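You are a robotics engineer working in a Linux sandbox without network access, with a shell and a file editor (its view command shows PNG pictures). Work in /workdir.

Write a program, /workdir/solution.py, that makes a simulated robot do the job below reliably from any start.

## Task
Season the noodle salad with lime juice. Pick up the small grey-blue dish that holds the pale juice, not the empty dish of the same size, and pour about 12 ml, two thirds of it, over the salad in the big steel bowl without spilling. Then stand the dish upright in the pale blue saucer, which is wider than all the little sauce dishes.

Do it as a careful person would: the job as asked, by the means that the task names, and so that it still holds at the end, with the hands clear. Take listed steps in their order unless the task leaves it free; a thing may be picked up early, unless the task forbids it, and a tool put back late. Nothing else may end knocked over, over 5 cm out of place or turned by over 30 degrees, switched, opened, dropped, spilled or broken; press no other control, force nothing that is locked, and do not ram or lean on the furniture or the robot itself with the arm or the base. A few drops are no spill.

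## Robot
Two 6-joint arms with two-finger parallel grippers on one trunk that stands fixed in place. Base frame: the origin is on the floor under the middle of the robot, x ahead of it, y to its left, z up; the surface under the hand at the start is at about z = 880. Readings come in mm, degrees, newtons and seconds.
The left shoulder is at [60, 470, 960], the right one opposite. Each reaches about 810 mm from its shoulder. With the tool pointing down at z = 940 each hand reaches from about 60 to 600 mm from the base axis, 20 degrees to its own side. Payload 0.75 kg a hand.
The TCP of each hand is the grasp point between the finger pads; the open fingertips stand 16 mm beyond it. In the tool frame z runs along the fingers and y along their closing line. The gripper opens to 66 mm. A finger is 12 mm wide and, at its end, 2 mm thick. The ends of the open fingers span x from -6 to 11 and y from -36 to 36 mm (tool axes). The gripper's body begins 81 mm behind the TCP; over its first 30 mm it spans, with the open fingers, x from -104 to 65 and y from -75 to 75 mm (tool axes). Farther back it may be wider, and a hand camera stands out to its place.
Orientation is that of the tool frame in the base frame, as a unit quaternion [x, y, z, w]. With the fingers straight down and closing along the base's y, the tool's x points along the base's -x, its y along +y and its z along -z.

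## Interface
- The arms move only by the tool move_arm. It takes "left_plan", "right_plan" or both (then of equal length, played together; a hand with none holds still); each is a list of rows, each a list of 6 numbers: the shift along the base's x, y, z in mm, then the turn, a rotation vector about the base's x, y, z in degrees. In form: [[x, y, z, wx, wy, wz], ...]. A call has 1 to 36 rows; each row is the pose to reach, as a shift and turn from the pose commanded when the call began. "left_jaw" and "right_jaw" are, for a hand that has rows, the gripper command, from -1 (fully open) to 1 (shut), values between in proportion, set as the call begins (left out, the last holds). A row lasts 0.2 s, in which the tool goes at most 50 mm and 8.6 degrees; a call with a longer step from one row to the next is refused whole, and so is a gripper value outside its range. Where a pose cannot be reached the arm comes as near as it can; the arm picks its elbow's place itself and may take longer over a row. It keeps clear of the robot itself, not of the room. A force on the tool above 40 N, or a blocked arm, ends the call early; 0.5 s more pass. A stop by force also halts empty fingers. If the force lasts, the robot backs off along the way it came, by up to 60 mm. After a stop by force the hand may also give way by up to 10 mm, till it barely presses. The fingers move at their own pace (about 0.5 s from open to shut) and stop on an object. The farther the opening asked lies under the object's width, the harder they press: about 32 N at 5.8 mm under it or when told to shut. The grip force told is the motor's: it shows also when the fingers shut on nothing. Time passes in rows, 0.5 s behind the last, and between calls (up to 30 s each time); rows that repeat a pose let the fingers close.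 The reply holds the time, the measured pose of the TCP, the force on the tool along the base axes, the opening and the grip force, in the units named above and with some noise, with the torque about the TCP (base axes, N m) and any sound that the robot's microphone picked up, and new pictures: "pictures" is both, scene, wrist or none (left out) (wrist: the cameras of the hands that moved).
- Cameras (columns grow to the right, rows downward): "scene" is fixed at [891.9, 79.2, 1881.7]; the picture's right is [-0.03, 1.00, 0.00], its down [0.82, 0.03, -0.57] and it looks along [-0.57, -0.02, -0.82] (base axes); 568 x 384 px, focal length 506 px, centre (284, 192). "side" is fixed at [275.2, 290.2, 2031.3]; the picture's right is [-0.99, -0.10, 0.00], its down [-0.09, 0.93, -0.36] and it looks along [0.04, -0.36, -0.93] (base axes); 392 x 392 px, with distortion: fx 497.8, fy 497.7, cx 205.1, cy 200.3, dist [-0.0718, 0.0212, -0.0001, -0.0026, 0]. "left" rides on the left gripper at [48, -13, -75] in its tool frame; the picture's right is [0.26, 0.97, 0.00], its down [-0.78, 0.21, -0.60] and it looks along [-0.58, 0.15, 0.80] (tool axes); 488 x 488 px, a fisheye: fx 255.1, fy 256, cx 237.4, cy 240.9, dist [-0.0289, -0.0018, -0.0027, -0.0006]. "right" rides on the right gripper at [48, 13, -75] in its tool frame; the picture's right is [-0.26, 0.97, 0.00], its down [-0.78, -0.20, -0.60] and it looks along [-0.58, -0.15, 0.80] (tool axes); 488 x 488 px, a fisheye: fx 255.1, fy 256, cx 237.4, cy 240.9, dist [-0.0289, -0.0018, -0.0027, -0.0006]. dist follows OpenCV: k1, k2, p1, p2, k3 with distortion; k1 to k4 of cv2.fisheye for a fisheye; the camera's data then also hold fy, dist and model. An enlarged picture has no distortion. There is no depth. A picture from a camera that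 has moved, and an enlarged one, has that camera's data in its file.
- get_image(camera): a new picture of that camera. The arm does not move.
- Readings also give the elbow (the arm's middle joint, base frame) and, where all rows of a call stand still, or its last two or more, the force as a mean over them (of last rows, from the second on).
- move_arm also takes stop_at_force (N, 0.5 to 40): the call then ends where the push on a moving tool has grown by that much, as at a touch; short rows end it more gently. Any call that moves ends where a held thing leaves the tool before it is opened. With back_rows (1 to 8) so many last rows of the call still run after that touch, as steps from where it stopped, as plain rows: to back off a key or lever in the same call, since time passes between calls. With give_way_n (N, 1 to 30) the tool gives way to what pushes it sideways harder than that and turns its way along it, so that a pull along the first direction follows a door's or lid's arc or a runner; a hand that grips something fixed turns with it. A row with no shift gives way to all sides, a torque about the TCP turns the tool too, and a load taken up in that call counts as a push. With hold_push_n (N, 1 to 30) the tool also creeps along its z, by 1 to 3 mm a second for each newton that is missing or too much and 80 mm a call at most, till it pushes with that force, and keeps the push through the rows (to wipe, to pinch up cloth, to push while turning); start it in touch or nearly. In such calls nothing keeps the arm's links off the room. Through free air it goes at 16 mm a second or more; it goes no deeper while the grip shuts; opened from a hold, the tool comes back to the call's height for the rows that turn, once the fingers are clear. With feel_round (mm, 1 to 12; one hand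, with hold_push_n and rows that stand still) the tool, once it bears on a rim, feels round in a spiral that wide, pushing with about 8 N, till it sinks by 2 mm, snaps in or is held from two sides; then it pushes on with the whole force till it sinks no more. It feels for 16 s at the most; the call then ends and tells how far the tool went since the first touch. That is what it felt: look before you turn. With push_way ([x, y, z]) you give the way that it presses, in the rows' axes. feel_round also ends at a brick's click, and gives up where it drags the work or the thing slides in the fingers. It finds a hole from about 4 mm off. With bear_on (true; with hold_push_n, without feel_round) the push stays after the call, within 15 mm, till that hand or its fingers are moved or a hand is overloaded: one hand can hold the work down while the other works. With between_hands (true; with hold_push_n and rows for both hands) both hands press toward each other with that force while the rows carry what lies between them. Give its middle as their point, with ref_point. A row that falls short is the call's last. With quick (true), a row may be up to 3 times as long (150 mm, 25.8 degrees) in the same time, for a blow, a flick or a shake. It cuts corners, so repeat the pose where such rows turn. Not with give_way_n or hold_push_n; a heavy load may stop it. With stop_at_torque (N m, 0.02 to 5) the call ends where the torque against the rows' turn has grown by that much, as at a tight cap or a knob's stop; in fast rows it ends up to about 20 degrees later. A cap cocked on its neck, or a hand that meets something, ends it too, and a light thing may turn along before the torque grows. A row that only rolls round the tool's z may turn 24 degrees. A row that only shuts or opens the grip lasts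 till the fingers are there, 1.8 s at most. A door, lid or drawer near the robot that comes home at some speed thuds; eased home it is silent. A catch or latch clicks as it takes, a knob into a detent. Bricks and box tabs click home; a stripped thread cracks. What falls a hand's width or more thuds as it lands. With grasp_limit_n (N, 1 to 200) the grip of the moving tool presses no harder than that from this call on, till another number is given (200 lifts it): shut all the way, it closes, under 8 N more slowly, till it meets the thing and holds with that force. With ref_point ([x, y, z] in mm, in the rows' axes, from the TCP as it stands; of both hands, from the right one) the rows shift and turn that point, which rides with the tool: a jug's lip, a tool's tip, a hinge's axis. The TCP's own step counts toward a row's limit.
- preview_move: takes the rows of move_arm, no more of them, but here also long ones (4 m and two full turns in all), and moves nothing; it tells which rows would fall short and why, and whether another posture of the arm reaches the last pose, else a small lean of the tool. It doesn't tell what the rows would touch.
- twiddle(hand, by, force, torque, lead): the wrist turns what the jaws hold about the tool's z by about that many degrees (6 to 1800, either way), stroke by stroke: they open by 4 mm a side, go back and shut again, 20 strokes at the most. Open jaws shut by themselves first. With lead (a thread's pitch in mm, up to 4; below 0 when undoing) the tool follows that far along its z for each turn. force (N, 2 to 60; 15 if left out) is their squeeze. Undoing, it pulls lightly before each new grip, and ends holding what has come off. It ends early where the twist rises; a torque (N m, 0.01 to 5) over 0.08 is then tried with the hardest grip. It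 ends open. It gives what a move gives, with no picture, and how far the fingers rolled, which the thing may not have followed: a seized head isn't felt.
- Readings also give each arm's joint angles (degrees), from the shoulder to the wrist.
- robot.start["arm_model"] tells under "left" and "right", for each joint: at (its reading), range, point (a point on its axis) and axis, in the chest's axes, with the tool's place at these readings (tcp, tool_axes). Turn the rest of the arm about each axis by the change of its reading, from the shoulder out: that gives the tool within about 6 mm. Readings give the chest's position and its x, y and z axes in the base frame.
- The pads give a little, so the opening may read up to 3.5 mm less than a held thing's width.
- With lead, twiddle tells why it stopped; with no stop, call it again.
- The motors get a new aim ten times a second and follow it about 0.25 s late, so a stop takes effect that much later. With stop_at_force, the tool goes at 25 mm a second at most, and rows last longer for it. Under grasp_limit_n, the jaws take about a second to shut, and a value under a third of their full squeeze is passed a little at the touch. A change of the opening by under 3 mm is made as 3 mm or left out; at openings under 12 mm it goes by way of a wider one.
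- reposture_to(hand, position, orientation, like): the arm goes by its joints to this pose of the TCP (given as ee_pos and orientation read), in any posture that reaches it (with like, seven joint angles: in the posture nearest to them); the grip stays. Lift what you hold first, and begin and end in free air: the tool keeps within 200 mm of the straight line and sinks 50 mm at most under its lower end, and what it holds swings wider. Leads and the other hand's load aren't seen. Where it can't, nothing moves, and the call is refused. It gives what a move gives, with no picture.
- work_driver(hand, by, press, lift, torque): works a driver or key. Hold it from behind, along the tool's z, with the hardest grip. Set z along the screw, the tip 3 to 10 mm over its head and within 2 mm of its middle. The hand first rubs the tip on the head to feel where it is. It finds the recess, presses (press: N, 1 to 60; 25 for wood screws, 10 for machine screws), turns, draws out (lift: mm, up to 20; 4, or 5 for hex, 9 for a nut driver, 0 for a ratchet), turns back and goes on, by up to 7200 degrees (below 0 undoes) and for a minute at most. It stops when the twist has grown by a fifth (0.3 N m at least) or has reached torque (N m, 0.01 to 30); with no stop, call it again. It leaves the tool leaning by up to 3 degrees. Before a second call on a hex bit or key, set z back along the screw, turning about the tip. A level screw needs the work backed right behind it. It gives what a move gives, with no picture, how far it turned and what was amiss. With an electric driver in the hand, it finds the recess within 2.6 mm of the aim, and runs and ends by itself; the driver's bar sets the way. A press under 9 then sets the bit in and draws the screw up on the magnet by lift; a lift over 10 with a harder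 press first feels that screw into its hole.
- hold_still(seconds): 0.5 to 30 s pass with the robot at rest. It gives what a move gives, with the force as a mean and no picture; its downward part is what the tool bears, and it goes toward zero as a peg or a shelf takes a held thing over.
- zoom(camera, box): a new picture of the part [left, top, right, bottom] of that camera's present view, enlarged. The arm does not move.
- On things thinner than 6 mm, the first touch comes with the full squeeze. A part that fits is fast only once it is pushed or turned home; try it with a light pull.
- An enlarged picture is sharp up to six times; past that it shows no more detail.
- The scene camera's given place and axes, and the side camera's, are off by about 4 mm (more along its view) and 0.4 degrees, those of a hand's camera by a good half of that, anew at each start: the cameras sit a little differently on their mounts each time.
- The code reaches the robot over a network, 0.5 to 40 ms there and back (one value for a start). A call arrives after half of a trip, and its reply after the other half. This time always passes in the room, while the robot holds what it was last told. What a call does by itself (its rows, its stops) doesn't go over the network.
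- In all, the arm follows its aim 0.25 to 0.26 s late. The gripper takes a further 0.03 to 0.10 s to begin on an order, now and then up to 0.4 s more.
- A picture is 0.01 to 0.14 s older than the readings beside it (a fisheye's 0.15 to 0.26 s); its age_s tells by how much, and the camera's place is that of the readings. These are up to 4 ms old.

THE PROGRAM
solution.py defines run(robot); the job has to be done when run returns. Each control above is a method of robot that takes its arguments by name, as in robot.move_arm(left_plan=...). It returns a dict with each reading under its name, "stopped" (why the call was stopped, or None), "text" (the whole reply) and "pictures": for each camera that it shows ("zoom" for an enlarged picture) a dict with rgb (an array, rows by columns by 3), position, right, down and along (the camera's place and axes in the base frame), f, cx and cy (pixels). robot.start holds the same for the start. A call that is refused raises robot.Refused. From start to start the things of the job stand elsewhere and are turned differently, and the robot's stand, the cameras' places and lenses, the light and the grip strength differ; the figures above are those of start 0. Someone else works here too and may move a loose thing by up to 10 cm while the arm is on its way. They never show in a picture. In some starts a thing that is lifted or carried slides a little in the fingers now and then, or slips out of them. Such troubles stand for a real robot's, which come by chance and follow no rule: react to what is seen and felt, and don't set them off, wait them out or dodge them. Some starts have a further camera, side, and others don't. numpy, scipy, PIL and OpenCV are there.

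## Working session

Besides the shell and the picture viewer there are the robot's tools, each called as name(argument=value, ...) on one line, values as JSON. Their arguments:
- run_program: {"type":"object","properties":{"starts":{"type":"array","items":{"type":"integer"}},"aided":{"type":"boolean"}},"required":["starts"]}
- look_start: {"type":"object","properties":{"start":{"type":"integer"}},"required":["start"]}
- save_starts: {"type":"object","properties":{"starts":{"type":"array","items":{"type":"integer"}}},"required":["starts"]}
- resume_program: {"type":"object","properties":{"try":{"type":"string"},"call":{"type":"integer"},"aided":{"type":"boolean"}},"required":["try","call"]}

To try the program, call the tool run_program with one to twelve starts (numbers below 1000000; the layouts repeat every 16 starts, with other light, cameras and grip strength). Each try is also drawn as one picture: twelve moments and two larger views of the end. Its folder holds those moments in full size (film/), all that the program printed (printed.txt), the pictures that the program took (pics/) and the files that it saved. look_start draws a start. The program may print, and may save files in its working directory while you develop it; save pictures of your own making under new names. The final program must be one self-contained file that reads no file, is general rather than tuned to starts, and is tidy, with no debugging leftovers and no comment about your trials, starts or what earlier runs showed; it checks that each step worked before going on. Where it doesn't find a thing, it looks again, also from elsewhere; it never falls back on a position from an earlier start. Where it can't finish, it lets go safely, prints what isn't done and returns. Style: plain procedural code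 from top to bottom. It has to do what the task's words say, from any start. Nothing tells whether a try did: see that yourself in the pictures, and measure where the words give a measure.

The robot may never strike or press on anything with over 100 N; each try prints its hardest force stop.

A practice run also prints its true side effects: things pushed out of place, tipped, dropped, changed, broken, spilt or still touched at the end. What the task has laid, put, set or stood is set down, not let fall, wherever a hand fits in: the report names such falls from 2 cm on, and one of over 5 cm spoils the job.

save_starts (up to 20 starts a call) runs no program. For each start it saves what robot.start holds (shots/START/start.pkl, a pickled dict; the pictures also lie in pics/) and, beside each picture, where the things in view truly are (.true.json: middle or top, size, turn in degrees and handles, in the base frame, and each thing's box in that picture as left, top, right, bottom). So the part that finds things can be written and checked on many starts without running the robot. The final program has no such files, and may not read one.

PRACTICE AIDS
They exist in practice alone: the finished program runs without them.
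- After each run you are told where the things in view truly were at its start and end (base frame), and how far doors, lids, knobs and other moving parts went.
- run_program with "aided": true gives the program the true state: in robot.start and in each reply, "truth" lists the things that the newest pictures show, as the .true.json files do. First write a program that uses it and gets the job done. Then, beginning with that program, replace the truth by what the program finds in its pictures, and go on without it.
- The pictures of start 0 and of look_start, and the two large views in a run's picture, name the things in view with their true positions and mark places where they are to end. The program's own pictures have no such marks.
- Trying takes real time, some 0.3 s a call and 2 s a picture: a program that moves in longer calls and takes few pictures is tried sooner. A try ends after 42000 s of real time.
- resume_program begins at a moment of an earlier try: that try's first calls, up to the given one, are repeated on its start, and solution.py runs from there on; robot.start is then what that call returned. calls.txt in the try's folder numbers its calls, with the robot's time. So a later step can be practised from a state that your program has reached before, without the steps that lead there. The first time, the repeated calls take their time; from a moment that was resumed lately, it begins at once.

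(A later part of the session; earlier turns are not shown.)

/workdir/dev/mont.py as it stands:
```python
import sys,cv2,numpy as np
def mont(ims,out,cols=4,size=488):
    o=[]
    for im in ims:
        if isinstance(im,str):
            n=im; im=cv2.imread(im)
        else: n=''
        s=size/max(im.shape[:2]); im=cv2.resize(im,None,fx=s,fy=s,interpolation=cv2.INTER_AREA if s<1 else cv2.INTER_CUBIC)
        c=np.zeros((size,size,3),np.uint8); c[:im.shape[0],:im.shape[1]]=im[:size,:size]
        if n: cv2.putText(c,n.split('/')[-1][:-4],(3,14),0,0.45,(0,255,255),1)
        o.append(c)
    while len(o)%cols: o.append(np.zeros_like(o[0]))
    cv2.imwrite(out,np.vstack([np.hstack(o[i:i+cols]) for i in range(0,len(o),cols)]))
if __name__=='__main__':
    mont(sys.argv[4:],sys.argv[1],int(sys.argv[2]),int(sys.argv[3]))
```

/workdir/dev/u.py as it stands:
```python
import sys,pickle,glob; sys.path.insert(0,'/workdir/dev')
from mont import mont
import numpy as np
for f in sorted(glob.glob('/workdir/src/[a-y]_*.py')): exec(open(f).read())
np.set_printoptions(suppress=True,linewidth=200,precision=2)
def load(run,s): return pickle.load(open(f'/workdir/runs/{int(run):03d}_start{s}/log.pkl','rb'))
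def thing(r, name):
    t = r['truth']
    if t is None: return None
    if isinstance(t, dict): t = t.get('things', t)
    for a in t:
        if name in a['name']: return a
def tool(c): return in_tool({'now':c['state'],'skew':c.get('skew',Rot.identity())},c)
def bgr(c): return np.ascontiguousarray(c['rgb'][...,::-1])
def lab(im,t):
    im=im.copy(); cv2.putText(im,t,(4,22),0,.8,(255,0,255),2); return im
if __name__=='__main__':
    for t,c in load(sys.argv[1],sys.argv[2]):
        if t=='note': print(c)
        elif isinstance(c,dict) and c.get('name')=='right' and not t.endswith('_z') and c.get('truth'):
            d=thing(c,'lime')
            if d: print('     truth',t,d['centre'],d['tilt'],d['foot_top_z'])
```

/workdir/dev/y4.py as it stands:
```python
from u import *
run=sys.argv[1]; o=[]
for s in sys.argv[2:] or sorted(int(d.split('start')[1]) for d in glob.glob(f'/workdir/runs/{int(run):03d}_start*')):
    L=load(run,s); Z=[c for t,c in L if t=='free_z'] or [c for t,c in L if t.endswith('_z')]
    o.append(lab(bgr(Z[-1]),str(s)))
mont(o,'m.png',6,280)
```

run_program(starts=[17,21,23,24,25,26,29,30,31,35,44,20], aided=true)

```text
start 17: the program ran to its end; ended at 4 s after 1 calls; force stops 0; side effects: none; picture: runs/015_start17/film.png
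truly, at the start (base frame, mm): grey-blue dish of lime juice middle [329.0, -220.0, 893.0], turned -17.0 degrees; big steel salad bowl middle [360.0, 170.0, 929.0], turned -90.0 degrees; saucer top [555.0, -119.0, 884.0], turned -90.0 degrees; slice of tomato middle [357.0, 242.0, 915.0], turned -88.0 degrees; slice of tomato middle [350.0, 234.0, 919.0], turned -88.0 degrees; strip of chilli middle [391.0, 238.0, 917.0], turned -85.0 degrees; pinch of chopped herbs middle [352.0, 237.0, 903.0], turned -90.0 degrees; strip of chilli middle [347.0, 219.0, 916.0], turned -74.0 degrees; strip of chilli middle [397.0, 233.0, 916.0], turned -82.0 degrees; strip of chilli middle [381.0, 224.0, 919.0], turned -81.0 degrees; pinch of chopped herbs middle [314.0, 227.0, 910.0], turned -89.0 degrees; slice of tomato middle [388.0, 228.0, 911.0], turned -93.0 degrees; slice of tomato middle [355.0, 215.0, 910.0], turned -90.0 degrees; slice of tomato middle [307.0, 92.0, 926.0], turned -90.0 degrees; strip of chilli middle [389.0, 215.0, 917.0], turned -97.0 degrees; strip of chilli middle [356.0, 208.0, 914.0], turned -92.0 degrees
truly, at the end (base frame, mm): grey-blue dish of lime juice middle [329.0, -220.0, 893.0], turned -17.0 degrees; big steel salad bowl middle [360.0, 170.0, 929.0], turned -90.0 degrees; saucer top [555.0, -119.0, 884.0], turned -90.0 degrees; slice of tomato middle [357.0, 242.0, 915.0], turned -88.0 degrees; slice of tomato middle [350.0, 234.0, 919.0], turned -88.0 degrees; strip of chilli middle [391.0, 238.0, 917.0], turned -85.0 degrees; pinch of chopped herbs middle [352.0, 237.0, 903.0], turned -90.0 degrees; strip of chilli middle [347.0, 219.0, 916.0], turned -74.0 degrees; strip of chilli middle [397.0, 233.0, 916.0], turned -82.0 degrees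; strip of chilli middle [381.0, 224.0, 919.0], turned -81.0 degrees; pinch of chopped herbs middle [314.0, 227.0, 910.0], turned -89.0 degrees; slice of tomato middle [388.0, 228.0, 911.0], turned -93.0 degrees; slice of tomato middle [355.0, 215.0, 910.0], turned -90.0 degrees; slice of tomato middle [307.0, 92.0, 926.0], turned -90.0 degrees; strip of chilli middle [389.0, 215.0, 917.0], turned -97.0 degrees; strip of chilli middle [356.0, 208.0, 914.0], turned -92.0 degrees
Not done: pouring the juice and standing the dish in the saucer, as a pose is out of the arm's reach.

start 21: the program ran to its end; ended at 109 s after 94 calls; force stops 0; side effects: none; picture: runs/015_start21/film.png
truly, at the start (base frame, mm): grey-blue dish of lime juice middle [335.0, -281.0, 893.0], turned -12.0 degrees; big steel salad bowl middle [360.0, 20.0, 929.0], turned -90.0 degrees; saucer top [555.0, -269.0, 884.0], turned -90.0 degrees; slice of tomato middle [307.0, -58.0, 926.0], turned -90.0 degrees; crumb of minced pork middle [372.0, -62.0, 914.0], turned -87.0 degrees; crumb of minced pork middle [361.0, -57.0, 911.0], turned -86.0 degrees; strip of chilli middle [369.0, -59.0, 909.0], turned -73.0 degrees; crumb of minced pork middle [352.0, -54.0, 910.0], turned -90.0 degrees; slice of tomato middle [313.0, -32.0, 914.0], turned -92.0 degrees; strip of chilli middle [285.0, -26.0, 918.0], turned -78.0 degrees; pinch of chopped herbs middle [328.0, -43.0, 903.0], turned -90.0 degrees; pinch of chopped herbs middle [366.0, -46.0, 903.0], turned -90.0 degrees; crumb of minced pork middle [382.0, -43.0, 911.0], turned -90.0 degrees; slice of tomato middle [335.0, -21.0, 917.0], turned -91.0 degrees; pale blue saucer middle [555.0, -269.0, 891.0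], turned -90.0 degrees; pinch of chopped herbs middle [304.0, -24.0, 903.0], turned -90.0 degrees
truly, at the end (base frame, mm): grey-blue dish of lime juice middle [553.0, -271.0, 898.0], turned -75.0 degrees; big steel salad bowl middle [360.0, 20.0, 929.0], turned -90.0 degrees; saucer top [553.0, -271.0, 884.0], turned -91.0 degrees; pale blue saucer middle [553.0, -271.0, 891.0], turned -91.0 degrees; half onion middle [634.0, -165.0, 895.0], turned -90.0 degrees; strip of chilli middle [683.0, -268.0, 896.0], turned -88.0 degrees; lilac dish of chilli strips middle [684.0, -278.0, 890.0], turned -90.0 degrees; strip of chilli middle [690.0, -271.0, 895.0], turned -89.0 degrees; strip of chilli middle [707.0, -283.0, 901.0], turned -90.0 degrees; strip of chilli middle [707.0, -287.0, 899.0], turned -91.0 degrees; crumb of minced pork middle [370.0, -63.0, 911.0], turned -122.0 degrees; half onion middle [626.0, -74.0, 895.0], turned -90.0 degrees; strip of chilli middle [373.0, -57.0, 912.0], turned -44.0 degrees; crumb of minced pork middle [366.0, -56.0, 910.0], turned -148.0 degrees; crumb of minced pork middle [357.0, -61.0, 910.0], turned -59.0 degrees; crumb of minced pork middle [393.0, -40.0, 911.0], turned -83.0 degrees
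truly, parts that move: top drawer slides from 0 (shut) to 475 (open) mm: 0 at the start, 0 to 0 on the way, 0 at the end

start 23: the program ran to its end; ended at 111 s after 95 calls; force stops 0; side effects: none; picture: runs/015_start23/film.png
truly, at the start (base frame, mm): grey-blue dish of lime juice middle [300.0, -156.0, 893.0], turned 78.0 degrees; big steel salad bowl middle [360.0, 70.0, 929.0], turned -90.0 degrees; saucer top [555.0, -219.0, 884.0], turned -90.0 degrees; slice of tomato middle [307.0, -8.0, 926.0], turned -90.0 degrees; crumb of minced pork middle [372.0, -12.0, 914.0], turned -87.0 degrees; crumb of minced pork middle [361.0, -7.0, 911.0], turned -86.0 degrees; crumb of minced pork middle [352.0, -4.0, 910.0], turned -90.0 degrees; strip of chilli middle [369.0, -9.0, 909.0], turned -73.0 degrees; slice of tomato middle [313.0, 18.0, 914.0], turned -92.0 degrees; strip of chilli middle [285.0, 24.0, 918.0], turned -78.0 degrees; pinch of chopped herbs middle [328.0, 7.0, 903.0], turned -90.0 degrees; crumb of minced pork middle [382.0, 7.0, 911.0], turned -90.0 degrees; pinch of chopped herbs middle [366.0, 4.0, 903.0], turned -90.0 degrees; slice of tomato middle [335.0, 29.0, 917.0], turned -91.0 degrees; pinch of chopped herbs middle [304.0, 26.0, 903.0], turned -90.0 degrees; strip of chilli middle [370.0, 36.0, 913.0], turned -83.0 degrees
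truly, at the end (base frame, mm): grey-blue dish of lime juice middle [557.0, -219.0, 898.0], turned 35.0 degrees; big steel salad bowl middle [360.0, 70.0, 929.0], turned -90.0 degrees; saucer top [555.0, -219.0, 884.0], turned -90.0 degrees; pale blue saucer middle [555.0, -220.0, 891.0], turned -90.0 degrees; strip of chilli middle [683.0, -218.0, 896.0], turned -88.0 degrees; half onion middle [634.0, -115.0, 895.0], turned -90.0 degrees; lilac dish of chilli strips middle [684.0, -228.0, 890.0], turned -90.0 degrees; strip of chilli middle [690.0, -221.0, 895.0], turned -89.0 degrees; strip of chilli middle [707.0, -233.0, 901.0], turned -90.0 degrees; strip of chilli middle [707.0, -237.0, 899.0], turned -91.0 degrees; half onion middle [626.0, -24.0, 895.0], turned -90.0 degrees; crumb of minced pork middle [371.0, -12.0, 914.0], turned -73.0 degrees; strip of chilli middle [369.0, -8.0, 910.0], turned -67.0 degrees; top drawer middle [439.0, -115.0, 764.0], slid to 0.0 (shut 0.0, open 475.0); crumb of minced pork middle [361.0, -5.0, 910.0], turned -94.0 degrees; crumb of minced pork middle [382.0, 8.0, 911.0], turned -94.0 degrees
truly, parts that move: top drawer slides from 0 (shut) to 475 (open) mm: 0 at the start, 0 to 0 on the way, 0 at the end

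start 24: the program ran to its end; ended at 155 s after 133 calls; force stops 0; side effects: none; picture: runs/015_start24/film.png
truly, at the start (base frame, mm): grey-blue dish of lime juice middle [394.0, -148.0, 893.0], turned 19.0 degrees; big steel salad bowl middle [360.0, 70.0, 929.0], turned -90.0 degrees; saucer top [555.0, -219.0, 884.0], turned -90.0 degrees; slice of tomato middle [307.0, -8.0, 926.0], turned -90.0 degrees; crumb of minced pork middle [372.0, -12.0, 914.0], turned -87.0 degrees; crumb of minced pork middle [361.0, -7.0, 911.0], turned -86.0 degrees; strip of chilli middle [369.0, -9.0, 909.0], turned -73.0 degrees; slice of tomato middle [313.0, 18.0, 914.0], turned -92.0 degrees; strip of chilli middle [285.0, 24.0, 918.0], turned -78.0 degrees; pinch of chopped herbs middle [328.0, 7.0, 903.0], turned -90.0 degrees; pinch of chopped herbs middle [366.0, 4.0, 903.0], turned -90.0 degrees; slice of tomato middle [335.0, 29.0, 917.0], turned -91.0 degrees; pinch of chopped herbs middle [304.0, 26.0, 903.0], turned -90.0 degrees; crumb of minced pork middle [289.0, 47.0, 910.0], turned -89.0 degrees; pinch of chopped herbs middle [345.0, 30.0, 903.0], turned -91.0 degrees; strip of chilli middle [370.0, 36.0, 913.0], turned -83.0 degrees
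truly, at the end (base frame, mm): grey-blue dish of lime juice middle [553.0, -222.0, 898.0], turned -42.0 degrees; big steel salad bowl middle [360.0, 70.0, 929.0], turned -90.0 degrees; saucer top [553.0, -221.0, 884.0], turned -90.0 degrees; pale blue saucer middle [553.0, -221.0, 891.0], turned -90.0 degrees; strip of chilli middle [683.0, -218.0, 896.0], turned -88.0 degrees; lilac dish of chilli strips middle [684.0, -228.0, 890.0], turned -90.0 degrees; half onion middle [634.0, -115.0, 895.0], turned -90.0 degrees; strip of chilli middle [690.0, -221.0, 895.0], turned -89.0 degrees; strip of chilli middle [707.0, -233.0, 901.0], turned -90.0 degrees; strip of chilli middle [707.0, -237.0, 899.0], turned -91.0 degrees; half onion middle [626.0, -24.0, 895.0], turned -90.0 degrees; strip of chilli middle [366.0, -11.0, 910.0], turned -56.0 degrees; pinch of chopped herbs middle [407.0, 7.0, 909.0], turned -107.0 degrees; crumb of minced pork middle [361.0, -8.0, 911.0], turned -86.0 degrees; top drawer middle [439.0, -115.0, 764.0], slid to 0.0 (shut 0.0, open 475.0); red cutting mat middle [630.0, -14.0, 881.0], turned -92.0 degrees
truly, parts that move: top drawer slides from 0 (shut) to 475 (open) mm: 0 at the start, 0 to 0 on the way, 0 at the end

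start 25: the program ran to its end; ended at 112 s after 96 calls; force stops 0; side effects: none; picture: runs/015_start25/film.png
truly, at the start (base frame, mm): grey-blue dish of lime juice middle [422.0, -161.0, 893.0], turned 101.0 degrees; big steel salad bowl middle [360.0, 120.0, 929.0], turned -90.0 degrees; saucer top [555.0, -169.0, 884.0], turned -90.0 degrees; slice of tomato middle [307.0, 42.0, 926.0], turned -90.0 degrees; crumb of minced pork middle [372.0, 38.0, 914.0], turned -87.0 degrees; crumb of minced pork middle [361.0, 43.0, 911.0], turned -86.0 degrees; strip of chilli middle [369.0, 41.0, 909.0], turned -73.0 degrees; crumb of minced pork middle [352.0, 46.0, 910.0], turned -90.0 degrees; slice of tomato middle [313.0, 68.0, 914.0], turned -92.0 degrees; strip of chilli middle [285.0, 74.0, 918.0], turned -78.0 degrees; pinch of chopped herbs middle [328.0, 57.0, 903.0], turned -90.0 degrees; pinch of chopped herbs middle [366.0, 54.0, 903.0], turned -90.0 degrees; slice of tomato middle [335.0, 79.0, 917.0], turned -91.0 degrees; pinch of chopped herbs middle [304.0, 76.0, 903.0], turned -90.0 degrees; pinch of chopped herbs middle [402.0, 62.0, 903.0], turned -90.0 degrees; pinch of chopped herbs middle [345.0, 80.0, 903.0], turned -91.0 degrees
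truly, at the end (base frame, mm): grey-blue dish of lime juice middle [557.0, -168.0, 898.0], turned 22.0 degrees; big steel salad bowl middle [360.0, 120.0, 929.0], turned -90.0 degrees; saucer top [556.0, -169.0, 884.0], turned -90.0 degrees; pale blue saucer middle [556.0, -169.0, 891.0], turned -90.0 degrees; strip of chilli middle [683.0, -168.0, 896.0], turned -88.0 degrees; half onion middle [634.0, -65.0, 895.0], turned -90.0 degrees; lilac dish of chilli strips middle [684.0, -177.0, 890.0], turned -90.0 degrees; strip of chilli middle [690.0, -170.0, 895.0], turned -89.0 degrees; strip of chilli middle [707.0, -183.0, 901.0], turned -90.0 degrees; strip of chilli middle [707.0, -187.0, 899.0], turned -91.0 degrees; strip of chilli middle [492.0, 4.0, 883.0], turned 77.0 degrees; half onion middle [626.0, 26.0, 895.0], turned -90.0 degrees; crumb of minced pork middle [371.0, 40.0, 911.0], turned -82.0 degrees; strip of chilli middle [368.0, 47.0, 912.0], turned -51.0 degrees; red cutting mat middle [630.0, 36.0, 881.0], turned -92.0 degrees; crumb of minced pork middle [360.0, 49.0, 910.0], turned -104.0 degrees

start 26: the program ran to its end; ended at 111 s after 95 calls; force stops 0; side effects: none; picture: runs/015_start26/film.png
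truly, at the start (base frame, mm): grey-blue dish of lime juice middle [286.0, -82.0, 893.0], turned 154.0 degrees; big steel salad bowl middle [360.0, 120.0, 929.0], turned -90.0 degrees; saucer top [555.0, -169.0, 884.0], turned -90.0 degrees; slice of tomato middle [307.0, 42.0, 926.0], turned -90.0 degrees; crumb of minced pork middle [372.0, 38.0, 914.0], turned -87.0 degrees; crumb of minced pork middle [361.0, 43.0, 911.0], turned -86.0 degrees; strip of chilli middle [285.0, 74.0, 918.0], turned -78.0 degrees; crumb of minced pork middle [352.0, 46.0, 910.0], turned -90.0 degrees; slice of tomato middle [313.0, 68.0, 914.0], turned -92.0 degrees; strip of chilli middle [369.0, 41.0, 909.0], turned -73.0 degrees; pinch of chopped herbs middle [328.0, 57.0, 903.0], turned -90.0 degrees; slice of tomato middle [335.0, 79.0, 917.0], turned -91.0 degrees; pinch of chopped herbs middle [366.0, 54.0, 903.0], turned -90.0 degrees; crumb of minced pork middle [382.0, 57.0, 911.0], turned -90.0 degrees; pinch of chopped herbs middle [304.0, 76.0, 903.0], turned -90.0 degrees; pinch of chopped herbs middle [345.0, 80.0, 903.0], turned -91.0 degrees
truly, at the end (base frame, mm): grey-blue dish of lime juice middle [554.0, -169.0, 898.0], turned 129.0 degrees; big steel salad bowl middle [360.0, 120.0, 929.0], turned -90.0 degrees; saucer top [554.0, -170.0, 884.0], turned -90.0 degrees; pale blue saucer middle [554.0, -170.0, 891.0], turned -90.0 degrees; strip of chilli middle [683.0, -168.0, 896.0], turned -88.0 degrees; half onion middle [634.0, -65.0, 895.0], turned -90.0 degrees; lilac dish of chilli strips middle [684.0, -178.0, 890.0], turned -90.0 degrees; strip of chilli middle [690.0, -171.0, 895.0], turned -89.0 degrees; strip of chilli middle [707.0, -183.0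, 901.0], turned -90.0 degrees; strip of chilli middle [707.0, -187.0, 899.0], turned -91.0 degrees; half onion middle [626.0, 26.0, 895.0], turned -90.0 degrees; crumb of minced pork middle [374.0, 40.0, 912.0], turned -123.0 degrees; strip of chilli middle [374.0, 43.0, 912.0], turned 89.0 degrees; crumb of minced pork middle [359.0, 43.0, 910.0], turned -113.0 degrees; pinch of chopped herbs middle [394.0, 62.0, 915.0], turned 49.0 degrees; crumb of minced pork middle [365.0, 49.0, 910.0], turned -81.0 degrees

start 29: the program ran to its end; ended at 129 s after 113 calls; force stops 0; side effects: none; picture: runs/015_start29/film.png
truly, at the start (base frame, mm): grey-blue dish of lime juice middle [432.0, -116.0, 893.0], turned 44.0 degrees; big steel salad bowl middle [360.0, 120.0, 929.0], turned -90.0 degrees; saucer top [555.0, -169.0, 884.0], turned -90.0 degrees; slice of tomato middle [307.0, 42.0, 926.0], turned -90.0 degrees; strip of chilli middle [285.0, 74.0, 918.0], turned -78.0 degrees; slice of tomato middle [313.0, 68.0, 914.0], turned -92.0 degrees; strip of chilli middle [369.0, 41.0, 909.0], turned -73.0 degrees; pinch of chopped herbs middle [328.0, 57.0, 903.0], turned -90.0 degrees; slice of tomato middle [335.0, 79.0, 917.0], turned -91.0 degrees; pinch of chopped herbs middle [366.0, 54.0, 903.0], turned -90.0 degrees; pinch of chopped herbs middle [304.0, 76.0, 903.0], turned -90.0 degrees; pinch of chopped herbs middle [345.0, 80.0, 903.0], turned -91.0 degrees; strip of chilli middle [370.0, 86.0, 913.0], turned -83.0 degrees; slice of tomato middle [285.0, 124.0, 921.0], turned -80.0 degrees; pinch of chopped herbs middle [283.0, 110.0, 917.0], turned -88.0 degrees; pinch of chopped herbs middle [402.0, 62.0, 903.0],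 turned -90.0 degrees
truly, at the end (base frame, mm): grey-blue dish of lime juice middle [558.0, -168.0, 898.0], turned -26.0 degrees; big steel salad bowl middle [360.0, 120.0, 929.0], turned -90.0 degrees; saucer top [555.0, -170.0, 884.0], turned -90.0 degrees; pale blue saucer middle [555.0, -170.0, 891.0], turned -90.0 degrees; strip of chilli middle [683.0, -168.0, 896.0], turned -88.0 degrees; lilac dish of chilli strips middle [684.0, -178.0, 890.0], turned -90.0 degrees; half onion middle [634.0, -65.0, 895.0], turned -90.0 degrees; strip of chilli middle [690.0, -171.0, 895.0], turned -89.0 degrees; strip of chilli middle [707.0, -183.0, 901.0], turned -90.0 degrees; strip of chilli middle [707.0, -187.0, 899.0], turned -91.0 degrees; half onion middle [626.0, 26.0, 895.0], turned -90.0 degrees; strip of chilli middle [380.0, 49.0, 909.0], turned 32.0 degrees; pinch of chopped herbs middle [399.0, 63.0, 916.0], turned 85.0 degrees; pinch of chopped herbs middle [356.0, 53.0, 921.0], turned -170.0 degrees; pinch of chopped herbs middle [401.0, 60.0, 903.0], turned -92.0 degrees; red cutting mat middle [630.0, 36.0, 881.0], turned -92.0 degrees

start 30: the program ran to its end; ended at 114 s after 95 calls; force stops 0; side effects: none; picture: runs/015_start30/film.png
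truly, at the start (base frame, mm): grey-blue dish of lime juice middle [405.0, -246.0, 893.0], turned -94.0 degrees; big steel salad bowl middle [410.0, 70.0, 929.0], turned -90.0 degrees; saucer top [605.0, -219.0, 884.0], turned -90.0 degrees; slice of tomato middle [357.0, -8.0, 926.0], turned -90.0 degrees; strip of chilli middle [335.0, 24.0, 918.0], turned -78.0 degrees; slice of tomato middle [363.0, 18.0, 914.0], turned -92.0 degrees; strip of chilli middle [419.0, -9.0, 909.0], turned -73.0 degrees; pinch of chopped herbs middle [378.0, 7.0, 903.0], turned -90.0 degrees; slice of tomato middle [385.0, 29.0, 917.0], turned -91.0 degrees; pinch of chopped herbs middle [416.0, 4.0, 903.0], turned -90.0 degrees; pinch of chopped herbs middle [354.0, 26.0, 903.0], turned -90.0 degrees; pinch of chopped herbs middle [395.0, 30.0, 903.0], turned -91.0 degrees; strip of chilli middle [420.0, 36.0, 913.0], turned -83.0 degrees; slice of tomato middle [335.0, 74.0, 921.0], turned -80.0 degrees; pinch of chopped herbs middle [333.0, 60.0, 917.0], turned -88.0 degrees; pinch of chopped herbs middle [452.0, 12.0, 903.0], turned -90.0 degrees
truly, at the end (base frame, mm): grey-blue dish of lime juice middle [604.0, -218.0, 898.0], turned -159.0 degrees; big steel salad bowl middle [410.0, 70.0, 929.0], turned -90.0 degrees; saucer top [604.0, -220.0, 884.0], turned -90.0 degrees; pale blue saucer middle [604.0, -220.0, 891.0], turned -90.0 degrees; half onion middle [684.0, -115.0, 895.0], turned -90.0 degrees; strip of chilli middle [733.0, -218.0, 896.0], turned -88.0 degrees; lilac dish of chilli strips middle [734.0, -227.0, 890.0], turned -90.0 degrees; strip of chilli middle [740.0, -220.0, 895.0], turned -89.0 degrees; strip of chilli middle [757.0, -233.0, 901.0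], turned -90.0 degrees; strip of chilli middle [757.0, -237.0, 899.0], turned -91.0 degrees; half onion middle [676.0, -24.0, 895.0], turned -90.0 degrees; strip of chilli middle [424.0, -5.0, 912.0], turned -53.0 degrees; pinch of chopped herbs middle [456.0, 14.0, 903.0], turned -87.0 degrees; red cutting mat middle [680.0, -14.0, 881.0], turned -92.0 degrees; pinch of chopped herbs middle [421.0, 4.0, 903.0], turned -87.0 degrees; strip of chilli middle [421.0, 21.0, 909.0], turned -112.0 degrees

start 31: the program ran to its end; ended at 110 s after 95 calls; force stops 0; side effects: none; picture: runs/015_start31/film.png
truly, at the start (base frame, mm): grey-blue dish of lime juice middle [327.0, -129.0, 893.0], turned 133.0 degrees; big steel salad bowl middle [410.0, 70.0, 929.0], turned -90.0 degrees; saucer top [605.0, -219.0, 884.0], turned -90.0 degrees; slice of tomato middle [357.0, -8.0, 926.0], turned -90.0 degrees; strip of chilli middle [335.0, 24.0, 918.0], turned -78.0 degrees; slice of tomato middle [363.0, 18.0, 914.0], turned -92.0 degrees; crumb of minced pork middle [422.0, -12.0, 914.0], turned -87.0 degrees; crumb of minced pork middle [411.0, -7.0, 911.0], turned -86.0 degrees; strip of chilli middle [419.0, -9.0, 909.0], turned -73.0 degrees; pinch of chopped herbs middle [378.0, 7.0, 903.0], turned -90.0 degrees; slice of tomato middle [385.0, 29.0, 917.0], turned -91.0 degrees; pinch of chopped herbs middle [416.0, 4.0, 903.0], turned -90.0 degrees; pinch of chopped herbs middle [354.0, 26.0, 903.0], turned -90.0 degrees; pinch of chopped herbs middle [395.0, 30.0, 903.0], turned -91.0 degrees; strip of chilli middle [420.0, 36.0, 913.0], turned -83.0 degrees; slice of tomato middle [335.0, 74.0, 921.0], turned -80.0 degrees
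truly, at the end (base frame, mm): grey-blue dish of lime juice middle [607.0, -218.0, 898.0], turned 90.0 degrees; big steel salad bowl middle [410.0, 70.0, 929.0], turned -90.0 degrees; saucer top [605.0, -220.0, 884.0], turned -90.0 degrees; pale blue saucer middle [605.0, -220.0, 891.0], turned -90.0 degrees; strip of chilli middle [733.0, -218.0, 896.0], turned -88.0 degrees; half onion middle [684.0, -115.0, 895.0], turned -90.0 degrees; lilac dish of chilli strips middle [734.0, -227.0, 890.0], turned -90.0 degrees; strip of chilli middle [740.0, -220.0, 895.0], turned -89.0 degrees; strip of chilli middle [757.0, -233.0, 901.0], turned -90.0 degrees; strip of chilli middle [757.0, -237.0, 899.0], turned -91.0 degrees; half onion middle [676.0, -24.0, 895.0], turned -90.0 degrees; crumb of minced pork middle [420.0, -11.0, 911.0], turned -86.0 degrees; crumb of minced pork middle [438.0, 2.0, 912.0], turned -66.0 degrees; strip of chilli middle [415.0, -6.0, 911.0], turned -71.0 degrees; top drawer middle [489.0, -115.0, 764.0], slid to 0.0 (shut 0.0, open 475.0); crumb of minced pork middle [411.0, -2.0, 910.0], turned -103.0 degrees
truly, parts that move: top drawer slides from 0 (shut) to 475 (open) mm: 0 at the start, 0 to 0 on the way, 0 at the end

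start 35: the program ran to its end; ended at 130 s after 112 calls; force stops 0; side effects: none; picture: runs/015_start35/film.png
truly, at the start (base frame, mm): grey-blue dish of lime juice middle [419.0, -222.0, 893.0], turned 57.0 degrees; big steel salad bowl middle [360.0, 20.0, 929.0], turned -90.0 degrees; saucer top [555.0, -269.0, 884.0], turned -90.0 degrees; slice of tomato middle [307.0, -58.0, 926.0], turned -90.0 degrees; strip of chilli middle [369.0, -59.0, 909.0], turned -73.0 degrees; slice of tomato middle [313.0, -32.0, 914.0], turned -92.0 degrees; strip of chilli middle [285.0, -26.0, 918.0], turned -78.0 degrees; pinch of chopped herbs middle [328.0, -43.0, 903.0], turned -90.0 degrees; pinch of chopped herbs middle [366.0, -46.0, 903.0], turned -90.0 degrees; slice of tomato middle [335.0, -21.0, 917.0], turned -91.0 degrees; pinch of chopped herbs middle [304.0, -24.0, 903.0], turned -90.0 degrees; pinch of chopped herbs middle [345.0, -20.0, 903.0], turned -91.0 degrees; pinch of chopped herbs middle [402.0, -38.0, 903.0], turned -90.0 degrees; strip of chilli middle [370.0, -14.0, 913.0], turned -83.0 degrees; pale blue saucer middle [555.0, -269.0, 891.0], turned -90.0 degrees; strip of chilli middle [391.0, -6.0, 922.0], turned -90.0 degrees
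truly, at the end (base frame, mm): grey-blue dish of lime juice middle [557.0, -269.0, 898.0], turned -17.0 degrees; big steel salad bowl middle [360.0, 20.0, 929.0], turned -90.0 degrees; saucer top [556.0, -269.0, 884.0], turned -89.0 degrees; pale blue saucer middle [556.0, -269.0, 891.0], turned -89.0 degrees; half onion middle [634.0, -165.0, 895.0], turned -90.0 degrees; half onion middle [626.0, -74.0, 895.0], turned -90.0 degrees; strip of chilli middle [683.0, -268.0, 896.0], turned -88.0 degrees; strip of chilli middle [369.0, -54.0, 910.0], turned -59.0 degrees; crumb of minced pork middle [380.0, -44.0, 911.0], turned -80.0 degrees; pinch of chopped herbs middle [405.0, -38.0, 903.0], turned -89.0 degrees; strip of chilli middle [690.0, -271.0, 895.0], turned -89.0 degrees; lilac dish of chilli strips middle [684.0, -278.0, 890.0], turned -90.0 degrees; crumb of minced pork middle [361.0, -53.0, 910.0], turned -98.0 degrees; red cutting mat middle [630.0, -64.0, 881.0], turned -92.0 degrees; pinch of chopped herbs middle [366.0, -46.0, 903.0], turned -88.0 degrees; pinch of chopped herbs middle [425.0, -12.0, 903.0], turned -89.0 degrees
truly, parts that move: top drawer slides from 0 (shut) to 475 (open) mm: 0 at the start, 0 to 0 on the way, 0 at the end
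Not done: standing the dish in the saucer, as the dish of lime juice was not found.

start 44: the program ran to its end; ended at 110 s after 95 calls; force stops 0; side effects: none; picture: runs/015_start44/film.png
truly, at the start (base frame, mm): grey-blue dish of lime juice middle [464.0, -142.0, 893.0], turned 178.0 degrees; big steel salad bowl middle [410.0, 70.0, 929.0], turned -90.0 degrees; saucer top [605.0, -219.0, 884.0], turned -90.0 degrees; slice of tomato middle [357.0, -8.0, 926.0], turned -90.0 degrees; strip of chilli middle [335.0, 24.0, 918.0], turned -78.0 degrees; slice of tomato middle [363.0, 18.0, 914.0], turned -92.0 degrees; crumb of minced pork middle [422.0, -12.0, 914.0], turned -87.0 degrees; crumb of minced pork middle [411.0, -7.0, 911.0], turned -86.0 degrees; strip of chilli middle [419.0, -9.0, 909.0], turned -73.0 degrees; pinch of chopped herbs middle [378.0, 7.0, 903.0], turned -90.0 degrees; slice of tomato middle [385.0, 29.0, 917.0], turned -91.0 degrees; pinch of chopped herbs middle [416.0, 4.0, 903.0], turned -90.0 degrees; pinch of chopped herbs middle [354.0, 26.0, 903.0], turned -90.0 degrees; pinch of chopped herbs middle [395.0, 30.0, 903.0], turned -91.0 degrees; strip of chilli middle [420.0, 36.0, 913.0], turned -83.0 degrees; slice of tomato middle [335.0, 74.0, 921.0], turned -80.0 degrees
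truly, at the end (base frame, mm): grey-blue dish of lime juice middle [602.0, -220.0, 898.0], turned 100.0 degrees; big steel salad bowl middle [410.0, 70.0, 929.0], turned -90.0 degrees; saucer top [601.0, -222.0, 884.0], turned -90.0 degrees; pale blue saucer middle [601.0, -222.0, 891.0], turned -90.0 degrees; strip of chilli middle [733.0, -218.0, 896.0], turned -88.0 degrees; half onion middle [684.0, -115.0, 895.0], turned -90.0 degrees; lilac dish of chilli strips middle [734.0, -227.0, 890.0], turned -90.0 degrees; strip of chilli middle [740.0, -220.0, 895.0], turned -89.0 degrees; strip of chilli middle [757.0, -233.0, 901.0], turned -90.0 degrees; strip of chilli middle [757.0, -237.0, 899.0], turned -91.0 degrees; pinch of chopped herbs middle [453.0, 1.0, 913.0], turned -11.0 degrees; half onion middle [676.0, -24.0, 895.0], turned -90.0 degrees; strip of chilli middle [413.0, -10.0, 913.0], turned -81.0 degrees; crumb of minced pork middle [419.0, -5.0, 912.0], turned -86.0 degrees; crumb of minced pork middle [412.0, -6.0, 911.0], turned -111.0 degrees; red cutting mat middle [680.0, -14.0, 881.0], turned -92.0 degrees

start 20: the program ran to its end; ended at 110 s after 94 calls; force stops 0; side effects: none; picture: runs/015_start20/film.png
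truly, at the start (base frame, mm): grey-blue dish of lime juice middle [351.0, -346.0, 893.0], turned 131.0 degrees; big steel salad bowl middle [360.0, 20.0, 929.0], turned -90.0 degrees; saucer top [555.0, -269.0, 884.0], turned -90.0 degrees; slice of tomato middle [307.0, -58.0, 926.0], turned -90.0 degrees; slice of tomato middle [313.0, -32.0, 914.0], turned -92.0 degrees; strip of chilli middle [285.0, -26.0, 918.0], turned -78.0 degrees; pinch of chopped herbs middle [328.0, -43.0, 903.0], turned -90.0 degrees; pinch of chopped herbs middle [366.0, -46.0, 903.0], turned -90.0 degrees; slice of tomato middle [335.0, -21.0, 917.0], turned -91.0 degrees; pinch of chopped herbs middle [304.0, -24.0, 903.0], turned -90.0 degrees; pale blue saucer middle [555.0, -269.0, 891.0], turned -90.0 degrees; pinch of chopped herbs middle [345.0, -20.0, 903.0], turned -91.0 degrees; pinch of chopped herbs middle [402.0, -38.0, 903.0], turned -90.0 degrees; crumb of minced pork middle [289.0, -3.0, 910.0], turned -89.0 degrees; strip of chilli middle [370.0, -14.0, 913.0], turned -83.0 degrees; strip of chilli middle [391.0, -6.0, 922.0], turned -90.0 degrees
truly, at the end (base frame, mm): grey-blue dish of lime juice middle [556.0, -271.0, 898.0], turned 64.0 degrees; big steel salad bowl middle [360.0, 20.0, 929.0], turned -90.0 degrees; saucer top [554.0, -270.0, 884.0], turned -92.0 degrees; pale blue saucer middle [554.0, -270.0, 891.0], turned -92.0 degrees; strip of chilli middle [683.0, -268.0, 896.0], turned -88.0 degrees; half onion middle [634.0, -165.0, 895.0], turned -90.0 degrees; lilac dish of chilli strips middle [684.0, -278.0, 890.0], turned -90.0 degrees; strip of chilli middle [690.0, -271.0, 895.0], turned -89.0 degrees; strip of chilli middle [707.0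, -283.0, 901.0], turned -90.0 degrees; strip of chilli middle [707.0, -287.0, 899.0], turned -91.0 degrees; half onion middle [626.0, -74.0, 895.0], turned -90.0 degrees; crumb of minced pork middle [377.0, -60.0, 911.0], turned -83.0 degrees; strip of chilli middle [371.0, -55.0, 910.0], turned -60.0 degrees; pinch of chopped herbs middle [405.0, -39.0, 903.0], turned -88.0 degrees; pinch of chopped herbs middle [380.0, -39.0, 916.0], turned 109.0 degrees; red cutting mat middle [630.0, -64.0, 881.0], turned -92.0 degrees
```

```bash
cd /workdir/dev; python3 s.py 15 | sed 's/| END.*| END/| END/' | cut -c1-230 | paste - - - - | sed 's/\t */ /g; s/ of 2[0-9.]*//g' | cut -c1-400; python3 y4.py 15 21 23 24 25 26 29 30 31 35 44 20; python3 u.py 15 17 | tail -3 | cut -c1-200;  python3 u.py 15 35 | grep -v coarse | tail -22 | cut -c1-140
```

```text
== 15/17 Not done: pouring the juice and standing the dish in the saucer, as a pose is out of the arm's reach. depth   == 15/20 
  depth sh19 in19 ti19 le19 pr19 do20 tilt 0/0 12/12 18/19 26/26 30/30 33/33 1/1 | minq 0.55 | locs 7 LEFT [7.7 7.7 7.8] at 1.0 | END [ 2. -0.8 9.3] tilt 1.7 q 0.67 juice [7.001, 0.039] == 15/21 
  depth sh19 in18 ti18 le17 pr17 do16 tilt 1/0 12/13 19/20 26/27 30/31 33/34 4/5 | minq 0.41 | locs 7 LEFT [8.2 7.6 8.3] at 2.0 | END [0.6 0.6 9. ] tilt 2.0 q 0.78 juice [7.41, 0.036] == 15/23 
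  depth sh17 in17 ti18 le18 pr17 do18 tilt 1/1 11/11 18/18 26/26 31/30 33/33 3/3 | minq 0.46 | locs 7 LEFT [8.1 7.9 8.1] at 0.9 | END [2.1 1. 9.2] tilt 1.9 q 0.99 juice [7.119, 0.036] == 15/24 
  depth sh20 in20 ti21 le20 in20 ti21 le20 pr20 do20 tilt 1/1 11/11 18/17 26/24 29/28 33/31 0/1 1/1 11/10 18/17 26/24 31/29 33/33 36/35 1/1 | minq 0.35 | locs 9 LEFT [11.1 11. 10.8] at 0.8 | LEFT [7.7 7.7 7.7] at 0.1 | END [ 0.8 -0.5 9.2] tilt 2.0 q 0.81 juice [6.55, 0.034] == 15/25 
  depth sh16 in17 15 ti16 le15 pr12 do12 tilt 1/0 12/12 18/18 24/25 30/31 33/33 2/1 | minq 0.44 | locs 7 LEFT [7.9 7.9 7.7] at 0.9 | END [1.8 1.5 9. ] tilt 2.1 q 0.82 juice [7.377, 0.035] == 15/26 
  depth sh16 in16 ti18 le17 pr17 do17 tilt 1/1 12/12 19/19 26/26 30/30 33/33 0/0 | minq 0.46 | locs 7 LEFT [8.2 8.2 8.2] at 0.7 | END [0.2 1.7 8.7] tilt 2.3 q 0.93 juice [7.778, 0.036] == 15/29 
  depth sh18 in17 14 ti15 le14 pr5 do1 tilt 0/1 11/11 17/18 24/25 30/30 31/33 36/36 1/1 | minq 0.45 | locs 11 ! the dish is no longer where it was seen | LEFT [6.5 6. 5.9] at 0.8 | END [3.3 2.2 8.9] tilt 2.0 q 0.82 juice [0.002, 0.094] == 15/30 
  depth sh16 in15 ti17 le16 pr16 do15 tilt 1/1 11/12 18/18 26/26 29/30 32/33 2/2 | minq 0.41 | locs 7 LEFT [8.6 8.6 8.5] at 1.0 | END [0.6 1.7 9.3] tilt 1.7 q 0.79 juice [7.201, 0.038] == 15/31 
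  depth sh14 in14 ti15 le15 pr14 do15 tilt 0/1 12/12 19/19 26/26 31/30 34/33 2/2 | minq 0.43 | locs 7 LEFT [8.6 8.6 8.6] at 0.4 | END [2.3 1.8 9.1] tilt 2.0 q 0.93 juice [7.928, 0.034] == 15/35 Not done: standing the dish in the saucer, as the dish of lime juice was not found.
  depth sh18 in18 13 ti13 le14 pr2 do2 tilt 1/0 12/12 19/19 26/26 30/30 33/32 0/1 | minq 0.46 | locs 14 LEFT [9. 9.5 9.4] at 0.8 | ! the dish slipped out of the fingers == 15/44 
  depth sh18 in17 ti18 le17 pr17 do18 tilt 1/1 11/12 18/19 25/26 30/30 33/34 1/1 | minq 0.41 | locs 7 LEFT [7.1 7.1 7.2] at 1.0 | END [1.4 1.7 9.1] tilt 1.9 q 0.72 juice [6.927, 0.038] 
t 4.0 jaws 22 {'grasp_limit_n': 5} w 21.0 f 0.1 p [305.1, -182.6, 1182.1] 
t 97.5 move [ 523.5 -282.6  924.3] err [ 0.9 -0.5  2.   0.2 -0.3  0.1] F [2.0, 0.5, 0.6] w 0.0 stopped in row 6 (right hand): the held thing
  ! the dish slipped out of the fingers
t 98.9 jaws 22 {'grasp_limit_n': 5} w 22.0 f 0.2 p [524.3, -282.3, 926.3] 
t 102.1 move [ 524.3 -282.3 1035. ] err [3.7 5.6 2.5 0.5 0.1 0.9] F [0.5, -0.3, -9.5] w 22.0 
t 102.8 jaws 22 {} w 22.0 f 0.1 p [528.0, -276.6, 1038.0] 
t 107.4 move [ 428.2 -318.3 1037.5] err [ 0.4  0.5  7.8  1.9  0.4 -0.2] F [-12.6, -1.8, -5.2] w 22.0 
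     truth loc [557.0, -269.0, 898.0] 2 [883.0, 913.0]
t 109.8 move [ 536.4 -359.  1042.3] err [ 2.6  1.1  2.6  0.2 -0.4  0.2] F [-23.2, -0.4, -9.6] w 22.0 
     truth loc [557.0, -269.0, 898.0] 2 [883.0, 913.0]
  fine [ 635.6 -117.   866.3] tilt 7.8 q 0.82
  juice 2.0 0.008
t 112.9 move [ 509.5 -374.9 1042.3] err [ 1.5 -0.6 -0.4 -0.3 -0.6 -0.1] F [20.2, 1.3, 4.8] w 22.0 
     truth loc [557.0, -269.0, 898.0] 2 [883.0, 913.0]
t 117.7 move [ 180.   -75.  1042.3] err [ 1.8 -2.6  5.2  0.4 -2.1  1. ] F [-0.2, -15.9, -7.1] w 22.0 
     truth loc [557.0, -269.0, 898.0] 2 [883.0, 913.0]
t 121.7 move [ 322.  -373.1 1042.3] err [ 0.5  2.4  4.1  1.9  0.9 -0.7] F [-11.0, 1.4, -6.7] w 22.0 
     truth loc [557.0, -269.0, 898.0] 2 [883.0, 913.0]
t 125.0 move [ 302.2 -169.2 1042.3] err [ 2.4  2.7  1.2  0.5 -0.8  0.2] F [-7.8, -10.6, -3.8] w 22.0 
     truth loc [557.0, -269.0, 898.0] 2 [883.0, 913.0]
t 128.5 move [ 503.4 -212.  1042.3] err [ 1.2  2.  -2.3  0.3  0.6 -0.3] F [-21.6, -8.1, -9.0] w 22.0 
     truth loc [557.0, -269.0, 898.0] 2 [883.0, 913.0]
t 130.1 jaws 22 {'grasp_limit_n': 5} w 22.0 f 0.0 p [504.9, -210.0, 1040.2] 
```

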